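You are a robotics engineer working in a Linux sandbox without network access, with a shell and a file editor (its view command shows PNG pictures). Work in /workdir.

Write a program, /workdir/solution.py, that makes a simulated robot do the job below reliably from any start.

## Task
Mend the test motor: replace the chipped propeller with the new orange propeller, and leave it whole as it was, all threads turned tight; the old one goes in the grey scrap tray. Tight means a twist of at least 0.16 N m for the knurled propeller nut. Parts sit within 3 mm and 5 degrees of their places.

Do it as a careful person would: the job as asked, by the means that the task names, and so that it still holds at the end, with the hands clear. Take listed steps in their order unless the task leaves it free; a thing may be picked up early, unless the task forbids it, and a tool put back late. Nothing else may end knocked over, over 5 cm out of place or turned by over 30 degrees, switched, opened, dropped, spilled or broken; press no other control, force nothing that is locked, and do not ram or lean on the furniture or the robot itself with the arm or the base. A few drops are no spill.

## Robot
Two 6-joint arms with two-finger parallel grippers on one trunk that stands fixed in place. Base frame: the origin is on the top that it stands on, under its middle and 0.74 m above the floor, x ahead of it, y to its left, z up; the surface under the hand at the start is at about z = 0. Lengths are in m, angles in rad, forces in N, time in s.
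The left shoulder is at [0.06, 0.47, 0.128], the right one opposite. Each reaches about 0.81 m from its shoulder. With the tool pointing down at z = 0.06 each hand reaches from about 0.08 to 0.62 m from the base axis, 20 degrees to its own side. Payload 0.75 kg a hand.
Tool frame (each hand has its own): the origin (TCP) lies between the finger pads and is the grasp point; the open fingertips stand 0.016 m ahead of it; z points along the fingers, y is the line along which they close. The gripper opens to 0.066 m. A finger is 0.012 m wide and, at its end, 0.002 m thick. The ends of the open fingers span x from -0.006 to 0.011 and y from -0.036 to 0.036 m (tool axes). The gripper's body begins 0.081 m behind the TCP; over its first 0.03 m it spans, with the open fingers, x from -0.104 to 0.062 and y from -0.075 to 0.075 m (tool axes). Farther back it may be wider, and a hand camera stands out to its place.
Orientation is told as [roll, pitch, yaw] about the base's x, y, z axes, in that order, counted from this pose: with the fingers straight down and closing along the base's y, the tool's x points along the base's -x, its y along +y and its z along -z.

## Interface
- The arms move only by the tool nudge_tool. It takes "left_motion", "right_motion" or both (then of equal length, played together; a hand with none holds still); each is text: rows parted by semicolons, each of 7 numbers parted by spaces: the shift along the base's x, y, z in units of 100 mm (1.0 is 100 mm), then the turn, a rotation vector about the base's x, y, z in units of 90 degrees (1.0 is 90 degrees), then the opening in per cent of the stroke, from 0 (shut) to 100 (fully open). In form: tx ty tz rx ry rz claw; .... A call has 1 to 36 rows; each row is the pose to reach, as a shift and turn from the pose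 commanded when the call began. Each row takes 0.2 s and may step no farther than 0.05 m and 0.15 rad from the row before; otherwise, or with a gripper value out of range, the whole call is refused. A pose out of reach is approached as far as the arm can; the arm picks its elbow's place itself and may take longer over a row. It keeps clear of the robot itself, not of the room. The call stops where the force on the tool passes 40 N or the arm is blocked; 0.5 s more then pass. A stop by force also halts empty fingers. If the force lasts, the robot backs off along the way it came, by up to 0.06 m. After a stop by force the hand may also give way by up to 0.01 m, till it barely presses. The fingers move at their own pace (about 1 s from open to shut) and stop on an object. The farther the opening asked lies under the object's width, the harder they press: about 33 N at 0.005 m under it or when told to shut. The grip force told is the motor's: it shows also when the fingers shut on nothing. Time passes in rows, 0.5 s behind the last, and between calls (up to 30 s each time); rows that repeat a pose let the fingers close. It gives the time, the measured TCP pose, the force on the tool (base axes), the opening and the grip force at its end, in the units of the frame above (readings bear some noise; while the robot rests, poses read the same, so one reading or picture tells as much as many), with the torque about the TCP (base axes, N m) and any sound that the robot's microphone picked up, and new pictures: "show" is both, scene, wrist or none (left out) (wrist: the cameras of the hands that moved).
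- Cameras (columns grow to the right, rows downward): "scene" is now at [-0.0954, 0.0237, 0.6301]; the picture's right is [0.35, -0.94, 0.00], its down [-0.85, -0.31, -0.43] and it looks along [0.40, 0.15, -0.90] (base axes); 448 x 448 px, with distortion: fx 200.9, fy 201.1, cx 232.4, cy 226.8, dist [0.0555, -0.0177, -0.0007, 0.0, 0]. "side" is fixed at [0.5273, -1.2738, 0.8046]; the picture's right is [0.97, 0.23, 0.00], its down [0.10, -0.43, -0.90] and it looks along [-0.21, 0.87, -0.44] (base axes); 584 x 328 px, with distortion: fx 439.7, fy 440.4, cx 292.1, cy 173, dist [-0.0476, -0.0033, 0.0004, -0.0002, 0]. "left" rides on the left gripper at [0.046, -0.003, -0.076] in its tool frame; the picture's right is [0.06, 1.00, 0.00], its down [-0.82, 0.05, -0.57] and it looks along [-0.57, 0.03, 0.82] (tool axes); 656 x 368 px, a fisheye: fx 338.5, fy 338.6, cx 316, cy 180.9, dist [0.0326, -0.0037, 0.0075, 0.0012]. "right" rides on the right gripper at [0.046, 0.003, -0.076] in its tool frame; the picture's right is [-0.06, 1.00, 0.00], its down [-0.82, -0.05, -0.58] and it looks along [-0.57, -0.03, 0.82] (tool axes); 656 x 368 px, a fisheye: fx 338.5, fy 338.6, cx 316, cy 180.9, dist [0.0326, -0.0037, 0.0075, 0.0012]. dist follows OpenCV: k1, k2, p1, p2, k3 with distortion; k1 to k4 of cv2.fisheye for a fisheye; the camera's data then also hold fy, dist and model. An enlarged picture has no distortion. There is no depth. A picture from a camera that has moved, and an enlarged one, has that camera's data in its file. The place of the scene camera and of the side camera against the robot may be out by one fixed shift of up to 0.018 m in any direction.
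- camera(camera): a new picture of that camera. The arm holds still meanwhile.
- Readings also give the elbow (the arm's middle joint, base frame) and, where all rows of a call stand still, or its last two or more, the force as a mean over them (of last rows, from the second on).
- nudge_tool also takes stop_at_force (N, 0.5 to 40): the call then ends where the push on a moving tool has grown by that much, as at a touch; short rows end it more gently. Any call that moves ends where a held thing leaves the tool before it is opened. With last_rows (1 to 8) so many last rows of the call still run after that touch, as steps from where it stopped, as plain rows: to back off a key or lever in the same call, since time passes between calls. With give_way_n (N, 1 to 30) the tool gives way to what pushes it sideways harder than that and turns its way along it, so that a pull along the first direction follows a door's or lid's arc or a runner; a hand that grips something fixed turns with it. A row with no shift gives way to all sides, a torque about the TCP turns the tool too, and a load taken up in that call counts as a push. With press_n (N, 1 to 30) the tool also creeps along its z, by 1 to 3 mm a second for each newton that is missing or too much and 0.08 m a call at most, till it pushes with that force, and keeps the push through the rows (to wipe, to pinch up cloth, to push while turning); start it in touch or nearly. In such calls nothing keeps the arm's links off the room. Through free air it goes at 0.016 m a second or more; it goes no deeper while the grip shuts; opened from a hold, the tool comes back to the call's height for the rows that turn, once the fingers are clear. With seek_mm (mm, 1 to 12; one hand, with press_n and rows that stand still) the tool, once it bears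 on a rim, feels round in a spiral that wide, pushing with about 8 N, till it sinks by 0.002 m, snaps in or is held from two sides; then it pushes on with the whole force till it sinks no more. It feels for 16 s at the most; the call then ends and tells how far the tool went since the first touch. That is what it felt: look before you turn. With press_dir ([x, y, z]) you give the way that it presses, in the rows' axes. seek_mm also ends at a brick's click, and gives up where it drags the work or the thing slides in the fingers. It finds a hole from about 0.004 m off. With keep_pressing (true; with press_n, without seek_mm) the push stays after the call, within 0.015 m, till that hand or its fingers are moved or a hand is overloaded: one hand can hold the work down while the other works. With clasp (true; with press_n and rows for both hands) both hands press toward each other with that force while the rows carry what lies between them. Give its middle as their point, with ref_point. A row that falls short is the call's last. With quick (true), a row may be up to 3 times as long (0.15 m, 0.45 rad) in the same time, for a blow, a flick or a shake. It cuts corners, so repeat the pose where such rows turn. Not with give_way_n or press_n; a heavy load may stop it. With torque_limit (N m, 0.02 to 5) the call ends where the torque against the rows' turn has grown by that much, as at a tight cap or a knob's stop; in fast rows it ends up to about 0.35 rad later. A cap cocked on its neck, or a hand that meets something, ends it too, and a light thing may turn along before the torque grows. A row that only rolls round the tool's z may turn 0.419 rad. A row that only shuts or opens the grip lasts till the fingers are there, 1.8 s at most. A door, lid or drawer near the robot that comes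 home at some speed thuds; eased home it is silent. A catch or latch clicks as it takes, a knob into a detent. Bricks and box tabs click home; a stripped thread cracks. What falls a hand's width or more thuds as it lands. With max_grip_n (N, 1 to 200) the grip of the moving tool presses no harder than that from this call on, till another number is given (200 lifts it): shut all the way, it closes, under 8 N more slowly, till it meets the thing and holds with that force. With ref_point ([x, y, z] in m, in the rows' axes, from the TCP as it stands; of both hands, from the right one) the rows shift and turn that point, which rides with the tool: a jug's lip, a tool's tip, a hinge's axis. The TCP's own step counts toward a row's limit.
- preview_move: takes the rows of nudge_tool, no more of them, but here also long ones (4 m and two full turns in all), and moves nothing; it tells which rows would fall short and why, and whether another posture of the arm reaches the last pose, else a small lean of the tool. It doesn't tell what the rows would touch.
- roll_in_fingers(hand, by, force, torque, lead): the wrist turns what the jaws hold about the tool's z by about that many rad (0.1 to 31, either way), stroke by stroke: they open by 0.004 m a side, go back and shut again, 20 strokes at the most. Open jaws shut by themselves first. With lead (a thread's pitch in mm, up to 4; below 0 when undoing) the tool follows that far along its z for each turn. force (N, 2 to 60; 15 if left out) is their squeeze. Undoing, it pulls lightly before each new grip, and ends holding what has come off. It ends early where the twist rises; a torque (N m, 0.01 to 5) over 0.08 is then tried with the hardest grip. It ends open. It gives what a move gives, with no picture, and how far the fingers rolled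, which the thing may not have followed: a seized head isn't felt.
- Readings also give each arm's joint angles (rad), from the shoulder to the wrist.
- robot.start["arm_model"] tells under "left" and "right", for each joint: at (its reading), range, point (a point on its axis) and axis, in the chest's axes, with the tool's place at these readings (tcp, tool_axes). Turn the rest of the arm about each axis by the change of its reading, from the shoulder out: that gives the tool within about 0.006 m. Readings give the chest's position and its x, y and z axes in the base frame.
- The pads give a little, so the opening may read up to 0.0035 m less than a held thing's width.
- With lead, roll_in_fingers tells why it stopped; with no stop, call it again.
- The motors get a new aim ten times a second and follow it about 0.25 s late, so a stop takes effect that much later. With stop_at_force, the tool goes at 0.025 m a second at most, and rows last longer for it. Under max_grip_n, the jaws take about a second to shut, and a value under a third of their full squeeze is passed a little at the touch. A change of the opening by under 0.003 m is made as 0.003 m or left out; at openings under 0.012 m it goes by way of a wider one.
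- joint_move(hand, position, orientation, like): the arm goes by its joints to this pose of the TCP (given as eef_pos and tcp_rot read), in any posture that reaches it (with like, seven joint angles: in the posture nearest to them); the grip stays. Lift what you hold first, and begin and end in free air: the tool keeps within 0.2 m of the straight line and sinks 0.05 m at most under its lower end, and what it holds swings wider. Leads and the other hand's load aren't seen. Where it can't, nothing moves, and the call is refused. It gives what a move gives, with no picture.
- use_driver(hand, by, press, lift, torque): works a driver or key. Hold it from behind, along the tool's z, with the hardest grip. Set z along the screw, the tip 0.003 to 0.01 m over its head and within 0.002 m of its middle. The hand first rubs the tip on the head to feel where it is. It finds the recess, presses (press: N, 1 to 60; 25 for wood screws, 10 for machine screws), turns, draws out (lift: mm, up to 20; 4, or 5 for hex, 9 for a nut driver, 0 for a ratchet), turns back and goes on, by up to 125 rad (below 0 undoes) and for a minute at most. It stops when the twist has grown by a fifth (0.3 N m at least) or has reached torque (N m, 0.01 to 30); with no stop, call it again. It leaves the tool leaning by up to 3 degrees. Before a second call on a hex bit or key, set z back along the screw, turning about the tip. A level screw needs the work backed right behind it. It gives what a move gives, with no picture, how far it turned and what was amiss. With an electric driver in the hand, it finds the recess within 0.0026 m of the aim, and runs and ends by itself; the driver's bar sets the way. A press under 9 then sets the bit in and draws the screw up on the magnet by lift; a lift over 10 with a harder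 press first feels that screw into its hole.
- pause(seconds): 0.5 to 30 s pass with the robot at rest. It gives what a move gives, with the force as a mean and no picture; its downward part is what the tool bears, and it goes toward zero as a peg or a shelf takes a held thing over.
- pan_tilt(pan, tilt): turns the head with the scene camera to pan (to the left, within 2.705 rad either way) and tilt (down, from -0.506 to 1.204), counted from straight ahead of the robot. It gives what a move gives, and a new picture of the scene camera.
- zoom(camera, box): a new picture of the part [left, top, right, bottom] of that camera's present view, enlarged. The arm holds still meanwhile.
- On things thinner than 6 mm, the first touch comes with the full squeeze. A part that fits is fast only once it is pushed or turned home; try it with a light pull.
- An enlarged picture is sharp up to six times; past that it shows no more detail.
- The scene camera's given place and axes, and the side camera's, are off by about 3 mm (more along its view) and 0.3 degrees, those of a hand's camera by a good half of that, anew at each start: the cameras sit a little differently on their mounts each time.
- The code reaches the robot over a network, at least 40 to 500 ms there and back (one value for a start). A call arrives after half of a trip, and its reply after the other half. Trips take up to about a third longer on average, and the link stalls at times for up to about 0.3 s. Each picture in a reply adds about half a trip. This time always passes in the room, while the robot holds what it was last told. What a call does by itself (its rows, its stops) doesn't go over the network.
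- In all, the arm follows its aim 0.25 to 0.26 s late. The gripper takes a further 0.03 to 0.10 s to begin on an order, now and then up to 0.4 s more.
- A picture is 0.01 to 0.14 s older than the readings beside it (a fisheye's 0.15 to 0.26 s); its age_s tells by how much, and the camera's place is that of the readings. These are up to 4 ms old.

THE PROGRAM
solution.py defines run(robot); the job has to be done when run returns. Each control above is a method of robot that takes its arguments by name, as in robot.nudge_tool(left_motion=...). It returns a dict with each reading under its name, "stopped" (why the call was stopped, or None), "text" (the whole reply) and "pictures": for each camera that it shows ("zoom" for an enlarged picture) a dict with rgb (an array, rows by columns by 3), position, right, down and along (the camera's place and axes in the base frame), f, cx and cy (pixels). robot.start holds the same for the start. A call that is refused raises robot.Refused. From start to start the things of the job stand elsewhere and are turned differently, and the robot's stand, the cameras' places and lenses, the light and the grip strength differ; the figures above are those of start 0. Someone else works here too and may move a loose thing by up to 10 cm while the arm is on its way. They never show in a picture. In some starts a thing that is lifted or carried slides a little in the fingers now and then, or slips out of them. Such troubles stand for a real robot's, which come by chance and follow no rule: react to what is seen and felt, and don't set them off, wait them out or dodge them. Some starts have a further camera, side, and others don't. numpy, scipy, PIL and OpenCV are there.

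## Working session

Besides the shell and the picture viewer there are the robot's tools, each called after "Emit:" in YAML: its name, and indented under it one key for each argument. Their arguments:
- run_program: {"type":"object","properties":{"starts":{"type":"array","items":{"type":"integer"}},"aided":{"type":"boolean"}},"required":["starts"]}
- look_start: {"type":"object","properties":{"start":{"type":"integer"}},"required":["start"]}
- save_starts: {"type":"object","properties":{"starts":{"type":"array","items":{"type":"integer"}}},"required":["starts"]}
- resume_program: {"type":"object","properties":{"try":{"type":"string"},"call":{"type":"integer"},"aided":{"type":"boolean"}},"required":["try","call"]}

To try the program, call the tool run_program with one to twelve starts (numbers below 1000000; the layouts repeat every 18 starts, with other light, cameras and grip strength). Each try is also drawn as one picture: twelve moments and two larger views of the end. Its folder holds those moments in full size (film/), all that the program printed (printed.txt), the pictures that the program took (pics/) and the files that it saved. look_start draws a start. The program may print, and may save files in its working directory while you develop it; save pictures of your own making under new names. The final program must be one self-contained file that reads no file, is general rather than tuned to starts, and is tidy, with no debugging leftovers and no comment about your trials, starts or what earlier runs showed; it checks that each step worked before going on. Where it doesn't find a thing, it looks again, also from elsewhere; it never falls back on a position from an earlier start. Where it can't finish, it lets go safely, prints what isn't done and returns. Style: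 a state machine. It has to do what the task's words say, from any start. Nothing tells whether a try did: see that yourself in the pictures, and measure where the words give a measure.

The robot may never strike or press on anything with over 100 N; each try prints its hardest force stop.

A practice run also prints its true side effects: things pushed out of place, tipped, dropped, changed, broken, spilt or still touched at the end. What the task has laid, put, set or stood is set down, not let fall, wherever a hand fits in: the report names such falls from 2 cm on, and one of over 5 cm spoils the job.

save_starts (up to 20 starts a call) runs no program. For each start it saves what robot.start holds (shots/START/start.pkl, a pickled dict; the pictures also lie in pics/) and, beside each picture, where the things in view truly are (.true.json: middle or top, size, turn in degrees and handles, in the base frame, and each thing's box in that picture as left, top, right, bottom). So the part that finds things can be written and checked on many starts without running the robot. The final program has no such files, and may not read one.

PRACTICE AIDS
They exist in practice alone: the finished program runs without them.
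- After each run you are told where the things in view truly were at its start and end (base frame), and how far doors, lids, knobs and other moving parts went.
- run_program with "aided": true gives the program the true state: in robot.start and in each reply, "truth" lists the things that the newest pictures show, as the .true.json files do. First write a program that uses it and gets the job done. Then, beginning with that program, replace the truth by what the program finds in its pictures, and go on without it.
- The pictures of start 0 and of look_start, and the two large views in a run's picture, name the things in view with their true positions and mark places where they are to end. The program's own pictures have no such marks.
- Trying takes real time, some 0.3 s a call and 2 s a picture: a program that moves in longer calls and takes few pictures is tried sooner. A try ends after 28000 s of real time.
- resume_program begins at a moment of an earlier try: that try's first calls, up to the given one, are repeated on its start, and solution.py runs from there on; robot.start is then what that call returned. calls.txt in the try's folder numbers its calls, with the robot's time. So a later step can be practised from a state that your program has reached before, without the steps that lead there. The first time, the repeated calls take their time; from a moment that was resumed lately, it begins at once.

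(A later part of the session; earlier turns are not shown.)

```bash
cd /workdir/dev; cat build.sh; ./build.sh final; cp ../solution.py final_v5.py; wc -l ../solution.py; awk 'length>120' ../solution.py | head; grep -n -i -E "dbg|truth|open\(|pickle|imwrite|\.save\(" ../solution.py; python3 -m py_compile ../solution.py && echo ok; diff final_v4.py final_v5.py | head -300
```

```text
#!/bin/bash
# build.sh final | dev | RUN STATE
cd /workdir/dev
if [ "$1" = final ]; then cat sol/p*.py > ../solution.py; exit; fi
cat sol/p*.py dbg.py > ../solution.py
if [ "$1" != dev ]; then
  sed -i "s#^RESUME = None#RESUME = '/workdir/runs/$1/state$2.pkl'#" ../solution.py
  T=$(grep "^== $2 t=" ../runs/$1/log.txt | sed 's/.* t=\([0-9.]*\).*/\1/')
  grep " $T s" ../runs/$1/calls.txt | tail -3
fi
python3 -m py_compile ../solution.py
if [ -n "$FAULT" ]; then python3 - <<'P'
import os
s=open('/workdir/solution.py').read()
open('/workdir/solution.py','w').write(s.replace('FAULT = None','FAULT = '+repr(open(os.environ['FAULT']).read())))
P
fi
2035 ../solution.py
ok
7a8
> from contextlib import suppress
95c96
<     """A picture with its lens and the camera's pose."""
---
>     """A picture with its lens and the camera's pose; gains balance its colours, and what was white stays so."""
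97,98c98,100
<     def __init__(self, picture):
<         self.rgb = np.asarray(picture["rgb"])
---
>     def __init__(self, picture, gains=(1.0, 1.0, 1.0)):
>         raw = np.float32(picture["rgb"])
>         self.rgb = np.minimum(raw * np.float32(gains), 255 * min(gains)).round().astype(np.uint8)
107c109
<         self.tone = 50 * np.log(self.rgb.astype(np.float32) + 12)
---
>         self.tone = 50 * np.log(raw + 12)
187a190,200
> MAT_COLOUR = np.array([0.675, 1.0, 0.82])
> 
> 
> def colour_gains(rgb):
>     """The gains that take out a camera's colour cast, from a picture in which the mat is the greenest large thing."""
>     colours = cv2.GaussianBlur(np.float32(rgb), (0, 0), 1.2).reshape(-1, 3) + 2
>     colours = colours[(colours[:, 1] > 25) & (colours.max(1) < 245)]
>     if len(colours) < 1000:
>         raise Trouble("a picture shows nothing")
>     colours = colours / colours[:, 1:2]
>     return MAT_COLOUR / np.median(colours[np.abs(colours[:, 0] / np.quantile(colours[:, 0], 0.08) - 1) < 0.12], 0)
922c935
<         self.fixed = False
---
>         self.fixed, self.gains = False, {}
924a938,943
>     def balanced(self, camera, picture):
>         """A picture without its camera's colour cast, which is learnt from the first one."""
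>         if camera not in self.gains:
>             self.gains[camera] = colour_gains(picture["rgb"])
>         return View(picture, self.gains[camera])
> 
938c957
<         view, arm = View(picture), self.arm
---
>         view, arm = self.balanced(self.arm.side, picture), self.arm
974c993
<         view = View(picture)
---
>         view = self.balanced("scene", picture)
1176c1195,1196
<         self.surveyed = self.scrapped = self.snapped = self.inspected = False
---
>         self.surveyed = self.scrapped = self.inspected = False
>         self.snapped = True
1256,1260c1276,1281
<         undone = [f"the {part.name} is not on the motor" for part in self.wanted if part not in self.on_motor]
<         undone += ["the chipped propeller is not in the tray"] * (not self.scrapped)
<         undone += ["the propeller is not straight"] * self.crooked
<         undone += ["the nut is not tight"] * (self.nut_state != "tight")
<         undone += ["the spinner has not snapped home"] * (not self.snapped)
---
>         checks = {f"the {part.name} is not on the motor": part in self.on_motor for part in self.wanted}
>         checks["the chipped propeller is not in the tray"] = self.scrapped
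>         checks["the propeller is not straight"] = not self.crooked
>         checks["the nut is not tight"] = self.nut_state == "tight"
>         checks["the spinner has not snapped home"] = self.snapped
>         undone = [fault for fault, passed in checks.items() if not passed]
1320a1342,1345
>     def before_leaflet(self, points):
>         """How far points stay short of the leaflet, which leans back from about the mat's far edge."""
>         return float(np.min(self.eyes.mat[1, 0] + 0.6 * points[..., 2] - points[..., 0]))
> 
1332c1357,1358
<         if gap < -0.004 or self.in_tray(tips[0]) != self.in_tray(tips[1]):
---
>         leaflet = self.before_leaflet(hand)
>         if gap < -0.004 or leaflet < 0 or self.in_tray(tips[0]) != self.in_tray(tips[1]):
1336,1337c1362
<         leaflet = np.min(self.eyes.mat[1, 0] - 0.035 + 0.6 * hand[:, 2] - hand[:, 0])
<         shortfalls = -gap, 0.006 - gap, 0.02 - gap, 0.012 - sight, 0.015 - leaflet
---
>         shortfalls = -gap, 0.006 - gap, 0.02 - gap, 0.012 - sight, 0.05 - leaflet
1367,1368c1392,1393
<         def gap(other):
<             return box_gap(part.place[None], other.place, other.yaw, other.box)
---
>         def gap(other, points=part.place[None]):
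>             return box_gap(points, other.place, other.yaw, other.box)
1372,1376c1397,1401
<             try:
<                 self.way_to(part)
<             except Trouble:
<                 return min(near, key=gap)
<         return None
---
>             with suppress(Trouble):
>                 axes = tool_axes(*self.way_to(part))
>                 fingers = pinching(part.place, axes) + hand_points(part.width)[0] @ axes.T
>                 near = [other for other in near if gap(other, fingers) < 0.003 + 0.005 * len(part.balked)]
>         return min(near, key=gap, default=None)
1477,1478c1502,1503
<         if part.is_ring and 0.35 < score < 0.8:
<             seen, score = part.lie(self.eyes.close_up(seen.place + part.height * UP, 0.035), seen.place, 0.008)
---
>         if part.is_ring and score < 0.8:
>             seen, score = part.lie(self.eyes.close_up(part.place + part.height * UP, 0.04), part.place, 0.025)
1545d1569
<                 part.balked += (yaw_of(axes),)
1642a1667
>         eyes.gains.clear()
1656c1681
<         self.travel(over, *self.stance)
---
>         self.travel(over + 0.008 * tries * (UP - heading(self.stance[0])), *self.stance)
1727c1752,1756
<         self.lift(part, *way)
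---
>         try:
>             self.lift(part, *way)
>         except Trouble:
>             part.balked += way[:1] * (part is not self.lost and part is not self.held)
>             raise
1946c1975
<             if view.shows(view.project(guess)):
---
>             if view.shows(view.project(guess)) and self.before_leaflet(guess) > -0.02:
1949c1978,1979
<                 if score > 0.6 and all(apart(seen.place, hub) > 0.02 for hub in hubs):
---
>                 is_print = self.before_leaflet(seen.place) < 0.005
>                 if score > 0.6 and not is_print and all(apart(seen.place, hub) > 0.02 for hub in hubs):
```

Emit:
run_program:
  starts: [1008,1009,1010,1011,1012,1013,1014,1015,1016,1017,1018,1019]

```text
start 1008: the program ran to its end; ended at 889 s after 588 calls; force stops 0; side effects: none; picture: runs/084_start1008/film.png
truly, at the start (base frame, m): motor test stand middle [0.325, 0.084, 0.061], turned -130.0 degrees; orange propeller middle [0.293, 0.359, 0.006], turned -160.0 degrees; white spinner cone middle [0.325, 0.084, 0.115], turned -130.0 degrees; chipped propeller middle [0.331, 0.091, 0.083], turned -130.0 degrees; scrap top [0.219, -0.121, 0.004], turned -94.0 degrees; grey scrap tray middle [0.219, -0.121, 0.011], turned -94.0 degrees; yellow supply lead middle [0.266, -0.251, 0.003]; yellow plug middle [0.305, -0.29, 0.006], turned -90.0 degrees; leaflet middle [0.573, 0.117, 0.133], turned -95.0 degrees; white plug middle [0.324, -0.343, 0.006], turned -90.0 degrees; white lead middle [0.229, -0.395, 0.002]
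truly, at the end (base frame, m): motor test stand middle [0.325, 0.084, 0.061], turned -130.0 degrees; orange propeller middle [0.325, 0.084, 0.083], turned 51.0 degrees; white spinner cone middle [0.325, 0.084, 0.115], turned -129.0 degrees; chipped propeller middle [0.227, -0.123, 0.01], turned 178.0 degrees; scrap top [0.219, -0.121, 0.004], turned -94.0 degrees; white plug middle [0.324, -0.447, 0.006], turned -90.0 degrees; white lead middle [0.229, -0.395, 0.002]; red plug middle [0.328, -0.493, 0.006], turned -90.0 degrees; white plug middle [0.324, -0.343, 0.006], turned -90.0 degrees; yellow plug middle [0.305, -0.29, 0.006], turned -90.0 degrees; yellow supply lead middle [0.266, -0.251, 0.003]; purple hard-case pack middle [0.422, -0.625, 0.028], turned -90.0 degrees; grey scrap tray middle [0.219, -0.121, 0.011], turned -94.0 degrees
The motor is mended.

start 1009: the program ran to its end; ended at 785 s after 577 calls; force stops 0; side effects: none; picture: runs/084_start1009/film.png
truly, at the start (base frame, m): motor test stand middle [0.273, 0.125, 0.061], turned -114.0 degrees; orange propeller middle [0.361, 0.307, 0.006], turned -30.0 degrees; white spinner cone middle [0.273, 0.125, 0.115], turned -114.0 degrees; chipped propeller middle [0.277, 0.134, 0.083], turned -114.0 degrees; scrap top [0.241, -0.099, 0.004], turned -62.0 degrees; red plug middle [0.378, -0.493, 0.006], turned -90.0 degrees; white plug middle [0.374, -0.447, 0.006], turned -90.0 degrees; white plug middle [0.374, -0.343, 0.006], turned -90.0 degrees; purple hard-case pack middle [0.472, -0.625, 0.028], turned -90.0 degrees; white lead middle [0.279, -0.395, 0.002]; yellow plug middle [0.355, -0.29, 0.006], turned -90.0 degrees; yellow supply lead middle [0.316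, -0.251, 0.003]; leaflet middle [0.621, 0.043, 0.133], turned -93.0 degrees
truly, at the end (base frame, m): motor test stand middle [0.272, 0.126, 0.061], turned -114.0 degrees; orange propeller middle [0.272, 0.126, 0.083], turned 66.0 degrees; white spinner cone middle [0.272, 0.126, 0.115], turned -111.0 degrees; chipped propeller middle [0.249, -0.097, 0.01], turned -151.0 degrees; scrap top [0.241, -0.099, 0.004], turned -62.0 degrees; red plug middle [0.378, -0.493, 0.006], turned -90.0 degrees; white plug middle [0.374, -0.447, 0.006], turned -90.0 degrees; white plug middle [0.374, -0.343, 0.006], turned -90.0 degrees; white lead middle [0.279, -0.395, 0.002]; purple hard-case pack middle [0.472, -0.625, 0.028], turned -90.0 degrees; yellow plug middle [0.355, -0.29, 0.006], turned -90.0 degrees; yellow supply lead middle [0.316, -0.251, 0.003]
The motor is mended.

start 1010: the program ran to its end; ended at 956 s after 578 calls; force stops 0; side effects: none; picture: runs/084_start1010/film.png
truly, at the start (base frame, m): motor test stand middle [0.376, 0.106, 0.061], turned -44.0 degrees; orange propeller middle [0.288, 0.234, 0.006], turned 177.0 degrees; white spinner cone middle [0.376, 0.106, 0.115], turned -44.0 degrees; chipped propeller middle [0.369, 0.113, 0.083], turned -44.0 degrees; scrap top [0.215, -0.078, 0.004], turned -105.0 degrees; grey scrap tray middle [0.215, -0.078, 0.011], turned -105.0 degrees; yellow supply lead middle [0.266, -0.2, 0.003]; yellow plug middle [0.305, -0.24, 0.006], turned -90.0 degrees; white plug middle [0.325, -0.293, 0.006], turned -90.0 degrees; leaflet middle [0.593, 0.125, 0.133], turned -91.0 degrees; white lead middle [0.229, -0.345, 0.002]; white plug middle [0.325, -0.397, 0.006], turned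 -90.0 degrees
truly, at the end (base frame, m): motor test stand middle [0.375, 0.106, 0.061], turned -44.0 degrees; orange propeller middle [0.376, 0.106, 0.083], turned -44.0 degrees; white spinner cone middle [0.375, 0.106, 0.115], turned -44.0 degrees; chipped propeller middle [0.224, -0.082, 0.01], turned 166.0 degrees; scrap top [0.215, -0.078, 0.004], turned -105.0 degrees; red plug middle [0.328, -0.443, 0.006], turned -90.0 degrees; white plug middle [0.325, -0.397, 0.006], turned -90.0 degrees; white lead middle [0.229, -0.345, 0.002]; white plug middle [0.325, -0.293, 0.006], turned -90.0 degrees; purple hard-case pack middle [0.422, -0.575, 0.028], turned -90.0 degrees; yellow plug middle [0.305, -0.24, 0.006], turned -90.0 degrees; yellow supply lead middle [0.266, -0.2, 0.003]
The motor is mended.

start 1011: the program ran to its end; ended at 795 s after 581 calls; force stops 0; side effects: none; picture: runs/084_start1011/film.png
truly, at the start (base frame, m): motor test stand middle [0.255, 0.153, 0.061], turned -86.0 degrees; orange propeller middle [0.361, 0.317, 0.006], turned 153.0 degrees; white spinner cone middle [0.255, 0.153, 0.115], turned -86.0 degrees; chipped propeller middle [0.254, 0.163, 0.083], turned -86.0 degrees; scrap top [0.226, -0.038, 0.004], turned -87.0 degrees; white plug middle [0.324, -0.447, 0.006], turned -90.0 degrees; red plug middle [0.328, -0.493, 0.006], turned -90.0 degrees; purple hard-case pack middle [0.422, -0.625, 0.028], turned -90.0 degrees; white plug middle [0.324, -0.343, 0.006], turned -90.0 degrees; white lead middle [0.229, -0.395, 0.002]; yellow plug middle [0.305, -0.29, 0.006], turned -90.0 degrees; yellow supply lead middle [0.266, -0.251, 0.003]
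truly, at the end (base frame, m): motor test stand middle [0.255, 0.153, 0.061], turned -86.0 degrees; orange propeller middle [0.256, 0.152, 0.083], turned -86.0 degrees; white spinner cone middle [0.255, 0.153, 0.115], turned -8.0 degrees; chipped propeller middle [0.236, -0.04, 0.01], turned -178.0 degrees; scrap top [0.226, -0.038, 0.004], turned -87.0 degrees; white plug middle [0.324, -0.447, 0.006], turned -90.0 degrees; red plug middle [0.328, -0.493, 0.006], turned -90.0 degrees; purple hard-case pack middle [0.422, -0.625, 0.028], turned -90.0 degrees; white plug middle [0.324, -0.343, 0.006], turned -90.0 degrees; white lead middle [0.229, -0.395, 0.002]; yellow plug middle [0.305, -0.29, 0.006], turned -90.0 degrees; yellow supply lead middle [0.266, -0.251, 0.003]
The motor is mended.

start 1012: the program ran to its end; ended at 811 s after 604 calls; force stops 0; side effects: none; picture: runs/084_start1012/film.png
truly, at the start (base frame, m): motor test stand middle [0.431, 0.086, 0.061], turned -88.0 degrees; orange propeller middle [0.457, 0.284, 0.006], turned -99.0 degrees; white spinner cone middle [0.431, 0.086, 0.115], turned -88.0 degrees; chipped propeller middle [0.431, 0.096, 0.083], turned -88.0 degrees; scrap top [0.287, -0.06, 0.004], turned -97.0 degrees; grey scrap tray middle [0.287, -0.06, 0.011], turned -97.0 degrees; yellow supply lead middle [0.316, -0.25, 0.003]; yellow plug middle [0.355, -0.29, 0.006], turned -90.0 degrees; leaflet middle [0.636, -0.004, 0.133], turned -87.0 degrees; white plug middle [0.375, -0.343, 0.006], turned -90.0 degrees; white lead middle [0.279, -0.395, 0.002]; white plug middle [0.375, -0.447, 0.006], turned -90.0 degrees
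truly, at the end (base frame, m): motor test stand middle [0.431, 0.086, 0.061], turned -88.0 degrees; orange propeller middle [0.431, 0.085, 0.083], turned 92.0 degrees; white spinner cone middle [0.431, 0.086, 0.115], turned -88.0 degrees; chipped propeller middle [0.298, -0.062, 0.01], turned 173.0 degrees; scrap top [0.287, -0.06, 0.004], turned -97.0 degrees; white lead middle [0.279, -0.395, 0.002]; white plug middle [0.375, -0.447, 0.006], turned -90.0 degrees; red plug middle [0.378, -0.493, 0.006], turned -90.0 degrees; white plug middle [0.375, -0.343, 0.006], turned -90.0 degrees; yellow plug middle [0.355, -0.29, 0.006], turned -90.0 degrees; yellow supply lead middle [0.316, -0.25, 0.003]; purple hard-case pack middle [0.472, -0.625, 0.028], turned -90.0 degrees
The motor is mended.

start 1013: the program ran to its end; ended at 712 s after 580 calls; force stops 0; side effects: none; picture: runs/084_start1013/film.png
truly, at the start (base frame, m): motor test stand middle [0.388, 0.048, 0.061], turned -82.0 degrees; orange propeller middle [0.255, 0.214, 0.006], turned 178.0 degrees; white spinner cone middle [0.388, 0.048, 0.115], turned -82.0 degrees; chipped propeller middle [0.386, 0.058, 0.083], turned -82.0 degrees; scrap top [0.194, -0.119, 0.004], turned -84.0 degrees; grey scrap tray middle [0.194, -0.119, 0.011], turned -84.0 degrees; yellow supply lead middle [0.266, -0.25, 0.003]; yellow plug middle [0.305, -0.29, 0.006], turned -90.0 degrees; leaflet middle [0.597, 0.072, 0.133], turned -92.0 degrees; white plug middle [0.325, -0.343, 0.006], turned -90.0 degrees; white lead middle [0.229, -0.395, 0.002]; white plug middle [0.325, -0.447, 0.006], turned -90.0 degrees
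truly, at the end (base frame, m): motor test stand middle [0.387, 0.048, 0.061], turned -82.0 degrees; orange propeller middle [0.387, 0.049, 0.083], turned -83.0 degrees; white spinner cone middle [0.387, 0.048, 0.115], turned -81.0 degrees; chipped propeller middle [0.205, -0.122, 0.01], turned -173.0 degrees; scrap top [0.195, -0.12, 0.004], turned -84.0 degrees; white plug middle [0.325, -0.447, 0.006], turned -90.0 degrees; white lead middle [0.229, -0.395, 0.002]; red plug middle [0.328, -0.493, 0.006], turned -90.0 degrees; white plug middle [0.325, -0.343, 0.006], turned -90.0 degrees; yellow plug middle [0.305, -0.29, 0.006], turned -90.0 degrees; yellow supply lead middle [0.266, -0.25, 0.003]; purple hard-case pack middle [0.422, -0.625, 0.028], turned -90.0 degrees; grey scrap tray middle [0.195, -0.12, 0.011], turned -84.0 degrees
The motor is mended.

start 1014: the program ran to its end; ended at 790 s after 590 calls; force stops 0; side effects: none; picture: runs/084_start1014/film.png
truly, at the start (base frame, m): motor test stand middle [0.289, 0.057, 0.061], turned -107.0 degrees; orange propeller middle [0.254, 0.212, 0.006], turned 178.0 degrees; white spinner cone middle [0.289, 0.057, 0.115], turned -107.0 degrees; chipped propeller middle [0.292, 0.067, 0.083], turned -107.0 degrees; scrap top [0.272, -0.092, 0.004], turned -94.0 degrees; grey scrap tray middle [0.272, -0.092, 0.011], turned -94.0 degrees; yellow supply lead middle [0.316, -0.251, 0.003]; yellow plug middle [0.355, -0.29, 0.006], turned -90.0 degrees; white plug middle [0.374, -0.343, 0.006], turned -90.0 degrees; white lead middle [0.279, -0.395, 0.002]; leaflet middle [0.629, 0.174, 0.133], turned -85.0 degrees
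truly, at the end (base frame, m): motor test stand middle [0.287, 0.059, 0.061], turned -108.0 degrees; orange propeller middle [0.288, 0.059, 0.083], turned -108.0 degrees; white spinner cone middle [0.287, 0.059, 0.115], turned -108.0 degrees; chipped propeller middle [0.268, -0.092, 0.01], turned 177.0 degrees; scrap top [0.272, -0.092, 0.004], turned -94.0 degrees; white lead middle [0.279, -0.395, 0.002]; white plug middle [0.374, -0.447, 0.006], turned -90.0 degrees; red plug middle [0.378, -0.493, 0.006], turned -90.0 degrees; white plug middle [0.374, -0.343, 0.006], turned -90.0 degrees; yellow plug middle [0.355, -0.29, 0.006], turned -90.0 degrees; yellow supply lead middle [0.316, -0.251, 0.003]; purple hard-case pack middle [0.472, -0.625, 0.028], turned -90.0 degrees; grey scrap tray middle [0.272, -0.092, 0.011], turned -94.0 degrees
The motor is mended.

start 1015: the program ran to its end; ended at 763 s after 590 calls; force stops 0; side effects: none; picture: runs/084_start1015/film.png
truly, at the start (base frame, m): motor test stand middle [0.315, 0.146, 0.061], turned -25.0 degrees; orange propeller middle [0.296, 0.281, 0.006], turned -6.0 degrees; white spinner cone middle [0.315, 0.146, 0.115], turned -25.0 degrees; chipped propeller middle [0.306, 0.151, 0.083], turned -25.0 degrees; scrap top [0.201, -0.063, 0.004], turned -83.0 degrees; purple hard-case pack middle [0.422, -0.575, 0.028], turned -90.0 degrees; red plug middle [0.328, -0.443, 0.006], turned -90.0 degrees; white plug middle [0.324, -0.397, 0.006], turned -90.0 degrees; white plug middle [0.324, -0.293, 0.006], turned -90.0 degrees; white lead middle [0.229, -0.345, 0.002]; yellow plug middle [0.305, -0.24, 0.006], turned -90.0 degrees; yellow supply lead middle [0.266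, -0.201, 0.003]
truly, at the end (base frame, m): motor test stand middle [0.315, 0.146, 0.061], turned -25.0 degrees; orange propeller middle [0.314, 0.146, 0.083], turned 154.0 degrees; white spinner cone middle [0.315, 0.146, 0.115], turned -25.0 degrees; chipped propeller middle [0.211, -0.064, 0.01], turned -173.0 degrees; scrap top [0.202, -0.063, 0.004], turned -83.0 degrees; purple hard-case pack middle [0.422, -0.575, 0.028], turned -90.0 degrees; red plug middle [0.328, -0.443, 0.006], turned -90.0 degrees; white plug middle [0.324, -0.397, 0.006], turned -90.0 degrees; white plug middle [0.324, -0.293, 0.006], turned -90.0 degrees; white lead middle [0.229, -0.345, 0.002]; yellow plug middle [0.305, -0.24, 0.006], turned -90.0 degrees; yellow supply lead middle [0.266, -0.201, 0.003]
The motor is mended.

start 1016: the program ran to its end; ended at 697 s after 567 calls; force stops 0; side effects: none; picture: runs/084_start1016/film.png
truly, at the start (base frame, m): motor test stand middle [0.369, 0.073, 0.061], turned -64.0 degrees; orange propeller middle [0.24, 0.244, 0.006], turned -21.0 degrees; white spinner cone middle [0.369, 0.073, 0.115], turned -64.0 degrees; chipped propeller middle [0.365, 0.082, 0.083], turned -64.0 degrees; scrap top [0.245, -0.111, 0.004], turned -83.0 degrees; grey scrap tray middle [0.245, -0.111, 0.011], turned -83.0 degrees; yellow supply lead middle [0.316, -0.251, 0.003]; yellow plug middle [0.355, -0.29, 0.006], turned -90.0 degrees; leaflet middle [0.632, 0.106, 0.133], turned -88.0 degrees; white plug middle [0.374, -0.343, 0.006], turned -90.0 degrees; white lead middle [0.279, -0.395, 0.002]
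truly, at the end (base frame, m): motor test stand middle [0.368, 0.074, 0.061], turned -65.0 degrees; orange propeller middle [0.368, 0.074, 0.083], turned -64.0 degrees; white spinner cone middle [0.368, 0.074, 0.115], turned -63.0 degrees; chipped propeller middle [0.256, -0.113, 0.01], turned -172.0 degrees; scrap top [0.245, -0.111, 0.004], turned -83.0 degrees; white lead middle [0.279, -0.395, 0.002]; white plug middle [0.374, -0.447, 0.006], turned -90.0 degrees; red plug middle [0.378, -0.493, 0.006], turned -90.0 degrees; white plug middle [0.374, -0.343, 0.006], turned -90.0 degrees; yellow plug middle [0.355, -0.29, 0.006], turned -90.0 degrees; yellow supply lead middle [0.316, -0.251, 0.003]; purple hard-case pack middle [0.472, -0.625, 0.028], turned -90.0 degrees; grey scrap tray middle [0.245, -0.111, 0.011], turned -83.0 degrees
The motor is mended.

start 1017: the program ran to its end; ended at 753 s after 670 calls; force stops 0; side effects: none; picture: runs/084_start1017/film.png
truly, at the start (base frame, m): motor test stand middle [0.444, 0.046, 0.061], turned -98.0 degrees; orange propeller middle [0.198, 0.113, 0.006], turned 167.0 degrees; white spinner cone middle [0.444, 0.046, 0.115], turned -98.0 degrees; chipped propeller middle [0.446, 0.056, 0.083], turned -98.0 degrees; scrap top [0.294, -0.122, 0.004], turned -88.0 degrees; grey scrap tray middle [0.294, -0.122, 0.011], turned -88.0 degrees; yellow supply lead middle [0.316, -0.251, 0.003]; yellow plug middle [0.355, -0.29, 0.006], turned -90.0 degrees; white plug middle [0.374, -0.343, 0.006], turned -90.0 degrees; leaflet middle [0.653, 0.069, 0.133], turned -90.0 degrees; white lead middle [0.279, -0.395, 0.002]; white plug middle [0.374, -0.447, 0.006], turned -90.0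 degrees
truly, at the end (base frame, m): motor test stand middle [0.444, 0.044, 0.061], turned -99.0 degrees; orange propeller middle [0.445, 0.043, 0.083], turned -99.0 degrees; white spinner cone middle [0.444, 0.044, 0.115], turned -97.0 degrees; chipped propeller middle [0.304, -0.126, 0.01], turned -170.0 degrees; scrap top [0.294, -0.122, 0.004], turned -88.0 degrees; white lead middle [0.279, -0.395, 0.002]; white plug middle [0.374, -0.447, 0.006], turned -90.0 degrees; red plug middle [0.378, -0.493, 0.006], turned -90.0 degrees; white plug middle [0.374, -0.343, 0.006], turned -90.0 degrees; yellow plug middle [0.355, -0.29, 0.006], turned -90.0 degrees; yellow supply lead middle [0.316, -0.251, 0.003]; purple hard-case pack middle [0.472, -0.625, 0.028], turned -90.0 degrees; grey scrap tray middle [0.294, -0.122, 0.011], turned -88.0 degrees
The motor is mended.

start 1018: the program ran to its end; ended at 1419 s after 861 calls; force stops 0; side effects: none; picture: runs/084_start1018/film.png
truly, at the start (base frame, m): motor test stand middle [0.344, 0.117, 0.061], turned -66.0 degrees; orange propeller middle [0.254, 0.319, 0.006], turned -39.0 degrees; white spinner cone middle [0.344, 0.117, 0.115], turned -66.0 degrees; chipped propeller middle [0.34, 0.126, 0.083], turned -66.0 degrees; scrap top [0.23, -0.069, 0.004], turned -72.0 degrees; white plug middle [0.324, -0.447, 0.006], turned -90.0 degrees; red plug middle [0.328, -0.493, 0.006], turned -90.0 degrees; purple hard-case pack middle [0.422, -0.625, 0.028], turned -90.0 degrees; white plug middle [0.324, -0.343, 0.006], turned -90.0 degrees; white lead middle [0.229, -0.395, 0.002]; yellow plug middle [0.305, -0.29, 0.006], turned -90.0 degrees; yellow supply lead middle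 [0.266, -0.251, 0.003]; leaflet middle [0.566, 0.057, 0.133], turned -88.0 degrees; grey scrap tray middle [0.23, -0.069, 0.011], turned -72.0 degrees
truly, at the end (base frame, m): motor test stand middle [0.344, 0.117, 0.061], turned -66.0 degrees; orange propeller middle [0.343, 0.117, 0.083], turned 114.0 degrees; white spinner cone middle [0.344, 0.117, 0.115], turned -65.0 degrees; chipped propeller middle [0.242, -0.067, 0.01], turned -156.0 degrees; scrap top [0.23, -0.069, 0.004], turned -72.0 degrees; white plug middle [0.324, -0.447, 0.006], turned -90.0 degrees; red plug middle [0.328, -0.493, 0.006], turned -90.0 degrees; purple hard-case pack middle [0.422, -0.625, 0.028], turned -90.0 degrees; white plug middle [0.324, -0.343, 0.006], turned -90.0 degrees; white lead middle [0.229, -0.395, 0.002]; yellow plug middle [0.305, -0.29, 0.006], turned -90.0 degrees; yellow supply lead middle [0.266, -0.251, 0.003]
PICK_UP (nut): a move was stopped (stopped in row 7 (left hand): the held thing left the tool; the commanded pose is now the measured one)
TURN_OVER (nut): it is not where it was
PICK_UP (nut): a move was stopped (stopped in row 6 (left hand): the held thing left the tool; the commanded pose is now the measured one)
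The motor is mended.

start 1019: the program ran to its end; ended at 715 s after 542 calls; force stops 0; side effects: none; picture: runs/084_start1019/film.png
truly, at the start (base frame, m): motor test stand middle [0.344, 0.16, 0.061], turned -71.0 degrees; orange propeller middle [0.367, 0.332, 0.006], turned -1.0 degrees; white spinner cone middle [0.344, 0.16, 0.115], turned -71.0 degrees; chipped propeller middle [0.341, 0.169, 0.083], turned -71.0 degrees; scrap top [0.292, 0.012, 0.004], turned -91.0 degrees; purple hard-case pack middle [0.472, -0.525, 0.028], turned -90.0 degrees; red plug middle [0.378, -0.393, 0.006], turned -90.0 degrees; white plug middle [0.374, -0.347, 0.006], turned -90.0 degrees; white lead middle [0.279, -0.295, 0.002]; white plug middle [0.374, -0.243, 0.006], turned -90.0 degrees; yellow plug middle [0.355, -0.19, 0.006], turned -90.0 degrees; yellow supply lead middle [0.316, -0.151, 0.003]; leaflet middle [0.623, 0.198, 0.133], turned -91.0 degrees; green receiver battery middle [0.358, -0.85, 0.015], turned -6.0 degrees; orange receiver middle [0.258, -0.85, 0.009], turned -170.0 degrees
truly, at the end (base frame, m): motor test stand middle [0.342, 0.161, 0.061], turned -72.0 degrees; orange propeller middle [0.342, 0.162, 0.083], turned 108.0 degrees; white spinner cone middle [0.342, 0.161, 0.115], turned -61.0 degrees; chipped propeller middle [0.303, 0.01, 0.01], turned 178.0 degrees; scrap top [0.292, 0.012, 0.004], turned -91.0 degrees; purple hard-case pack middle [0.472, -0.525, 0.028], turned -90.0 degrees; red plug middle [0.378, -0.393, 0.006], turned -90.0 degrees; white plug middle [0.374, -0.347, 0.006], turned -90.0 degrees; white lead middle [0.279, -0.295, 0.002]; white plug middle [0.374, -0.243,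 0.006], turned -90.0 degrees; yellow plug middle [0.355, -0.19, 0.006], turned -90.0 degrees; yellow supply lead middle [0.316, -0.151, 0.003]; green receiver battery middle [0.358, -0.85, 0.015], turned -6.0 degrees; orange receiver middle [0.258, -0.85, 0.009], turned -170.0 degrees
The motor is mended.
```

```bash
cd /workdir; python3 /tmp/sheet.py 084; python3 /tmp/sheet2.py 084; ls runs/084_start1018; cat runs/084_start1018/printed.txt | head -30; cat /tmp/sheet.py | head -40
```

```text
calls.txt
film
film.png
pics
printed.txt
solution.py
PICK_UP (nut): a move was stopped (stopped in row 7 (left hand): the held thing left the tool; the commanded pose is now the measured one)
TURN_OVER (nut): it is not where it was
PICK_UP (nut): a move was stopped (stopped in row 6 (left hand): the held thing left the tool; the commanded pose is now the measured one)
The motor is mended.
import sys,glob,os,json
import numpy as np, cv2
run=sys.argv[1]
rows=[]
for d in sorted(glob.glob(f'/workdir/runs/{run}_*')):
    z=sorted(glob.glob(d+'/pics/*_zoom.png'))
    row=[]
    for f in [z[-4],z[-3],z[-2],z[-1]]:
        im=cv2.imread(f); im=cv2.resize(im,(240,200),interpolation=cv2.INTER_AREA)
        cv2.putText(im,d[-3:]+' '+os.path.basename(f)[:3],(3,14),0,0.5,(0,255,255),1)
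        row.append(im)
    rows.append(np.hstack(row))
h=len(rows)//2
cv2.imwrite('/tmp/sheet.png',np.hstack([np.vstack(rows[:h]),np.vstack(rows[h:])]))
```

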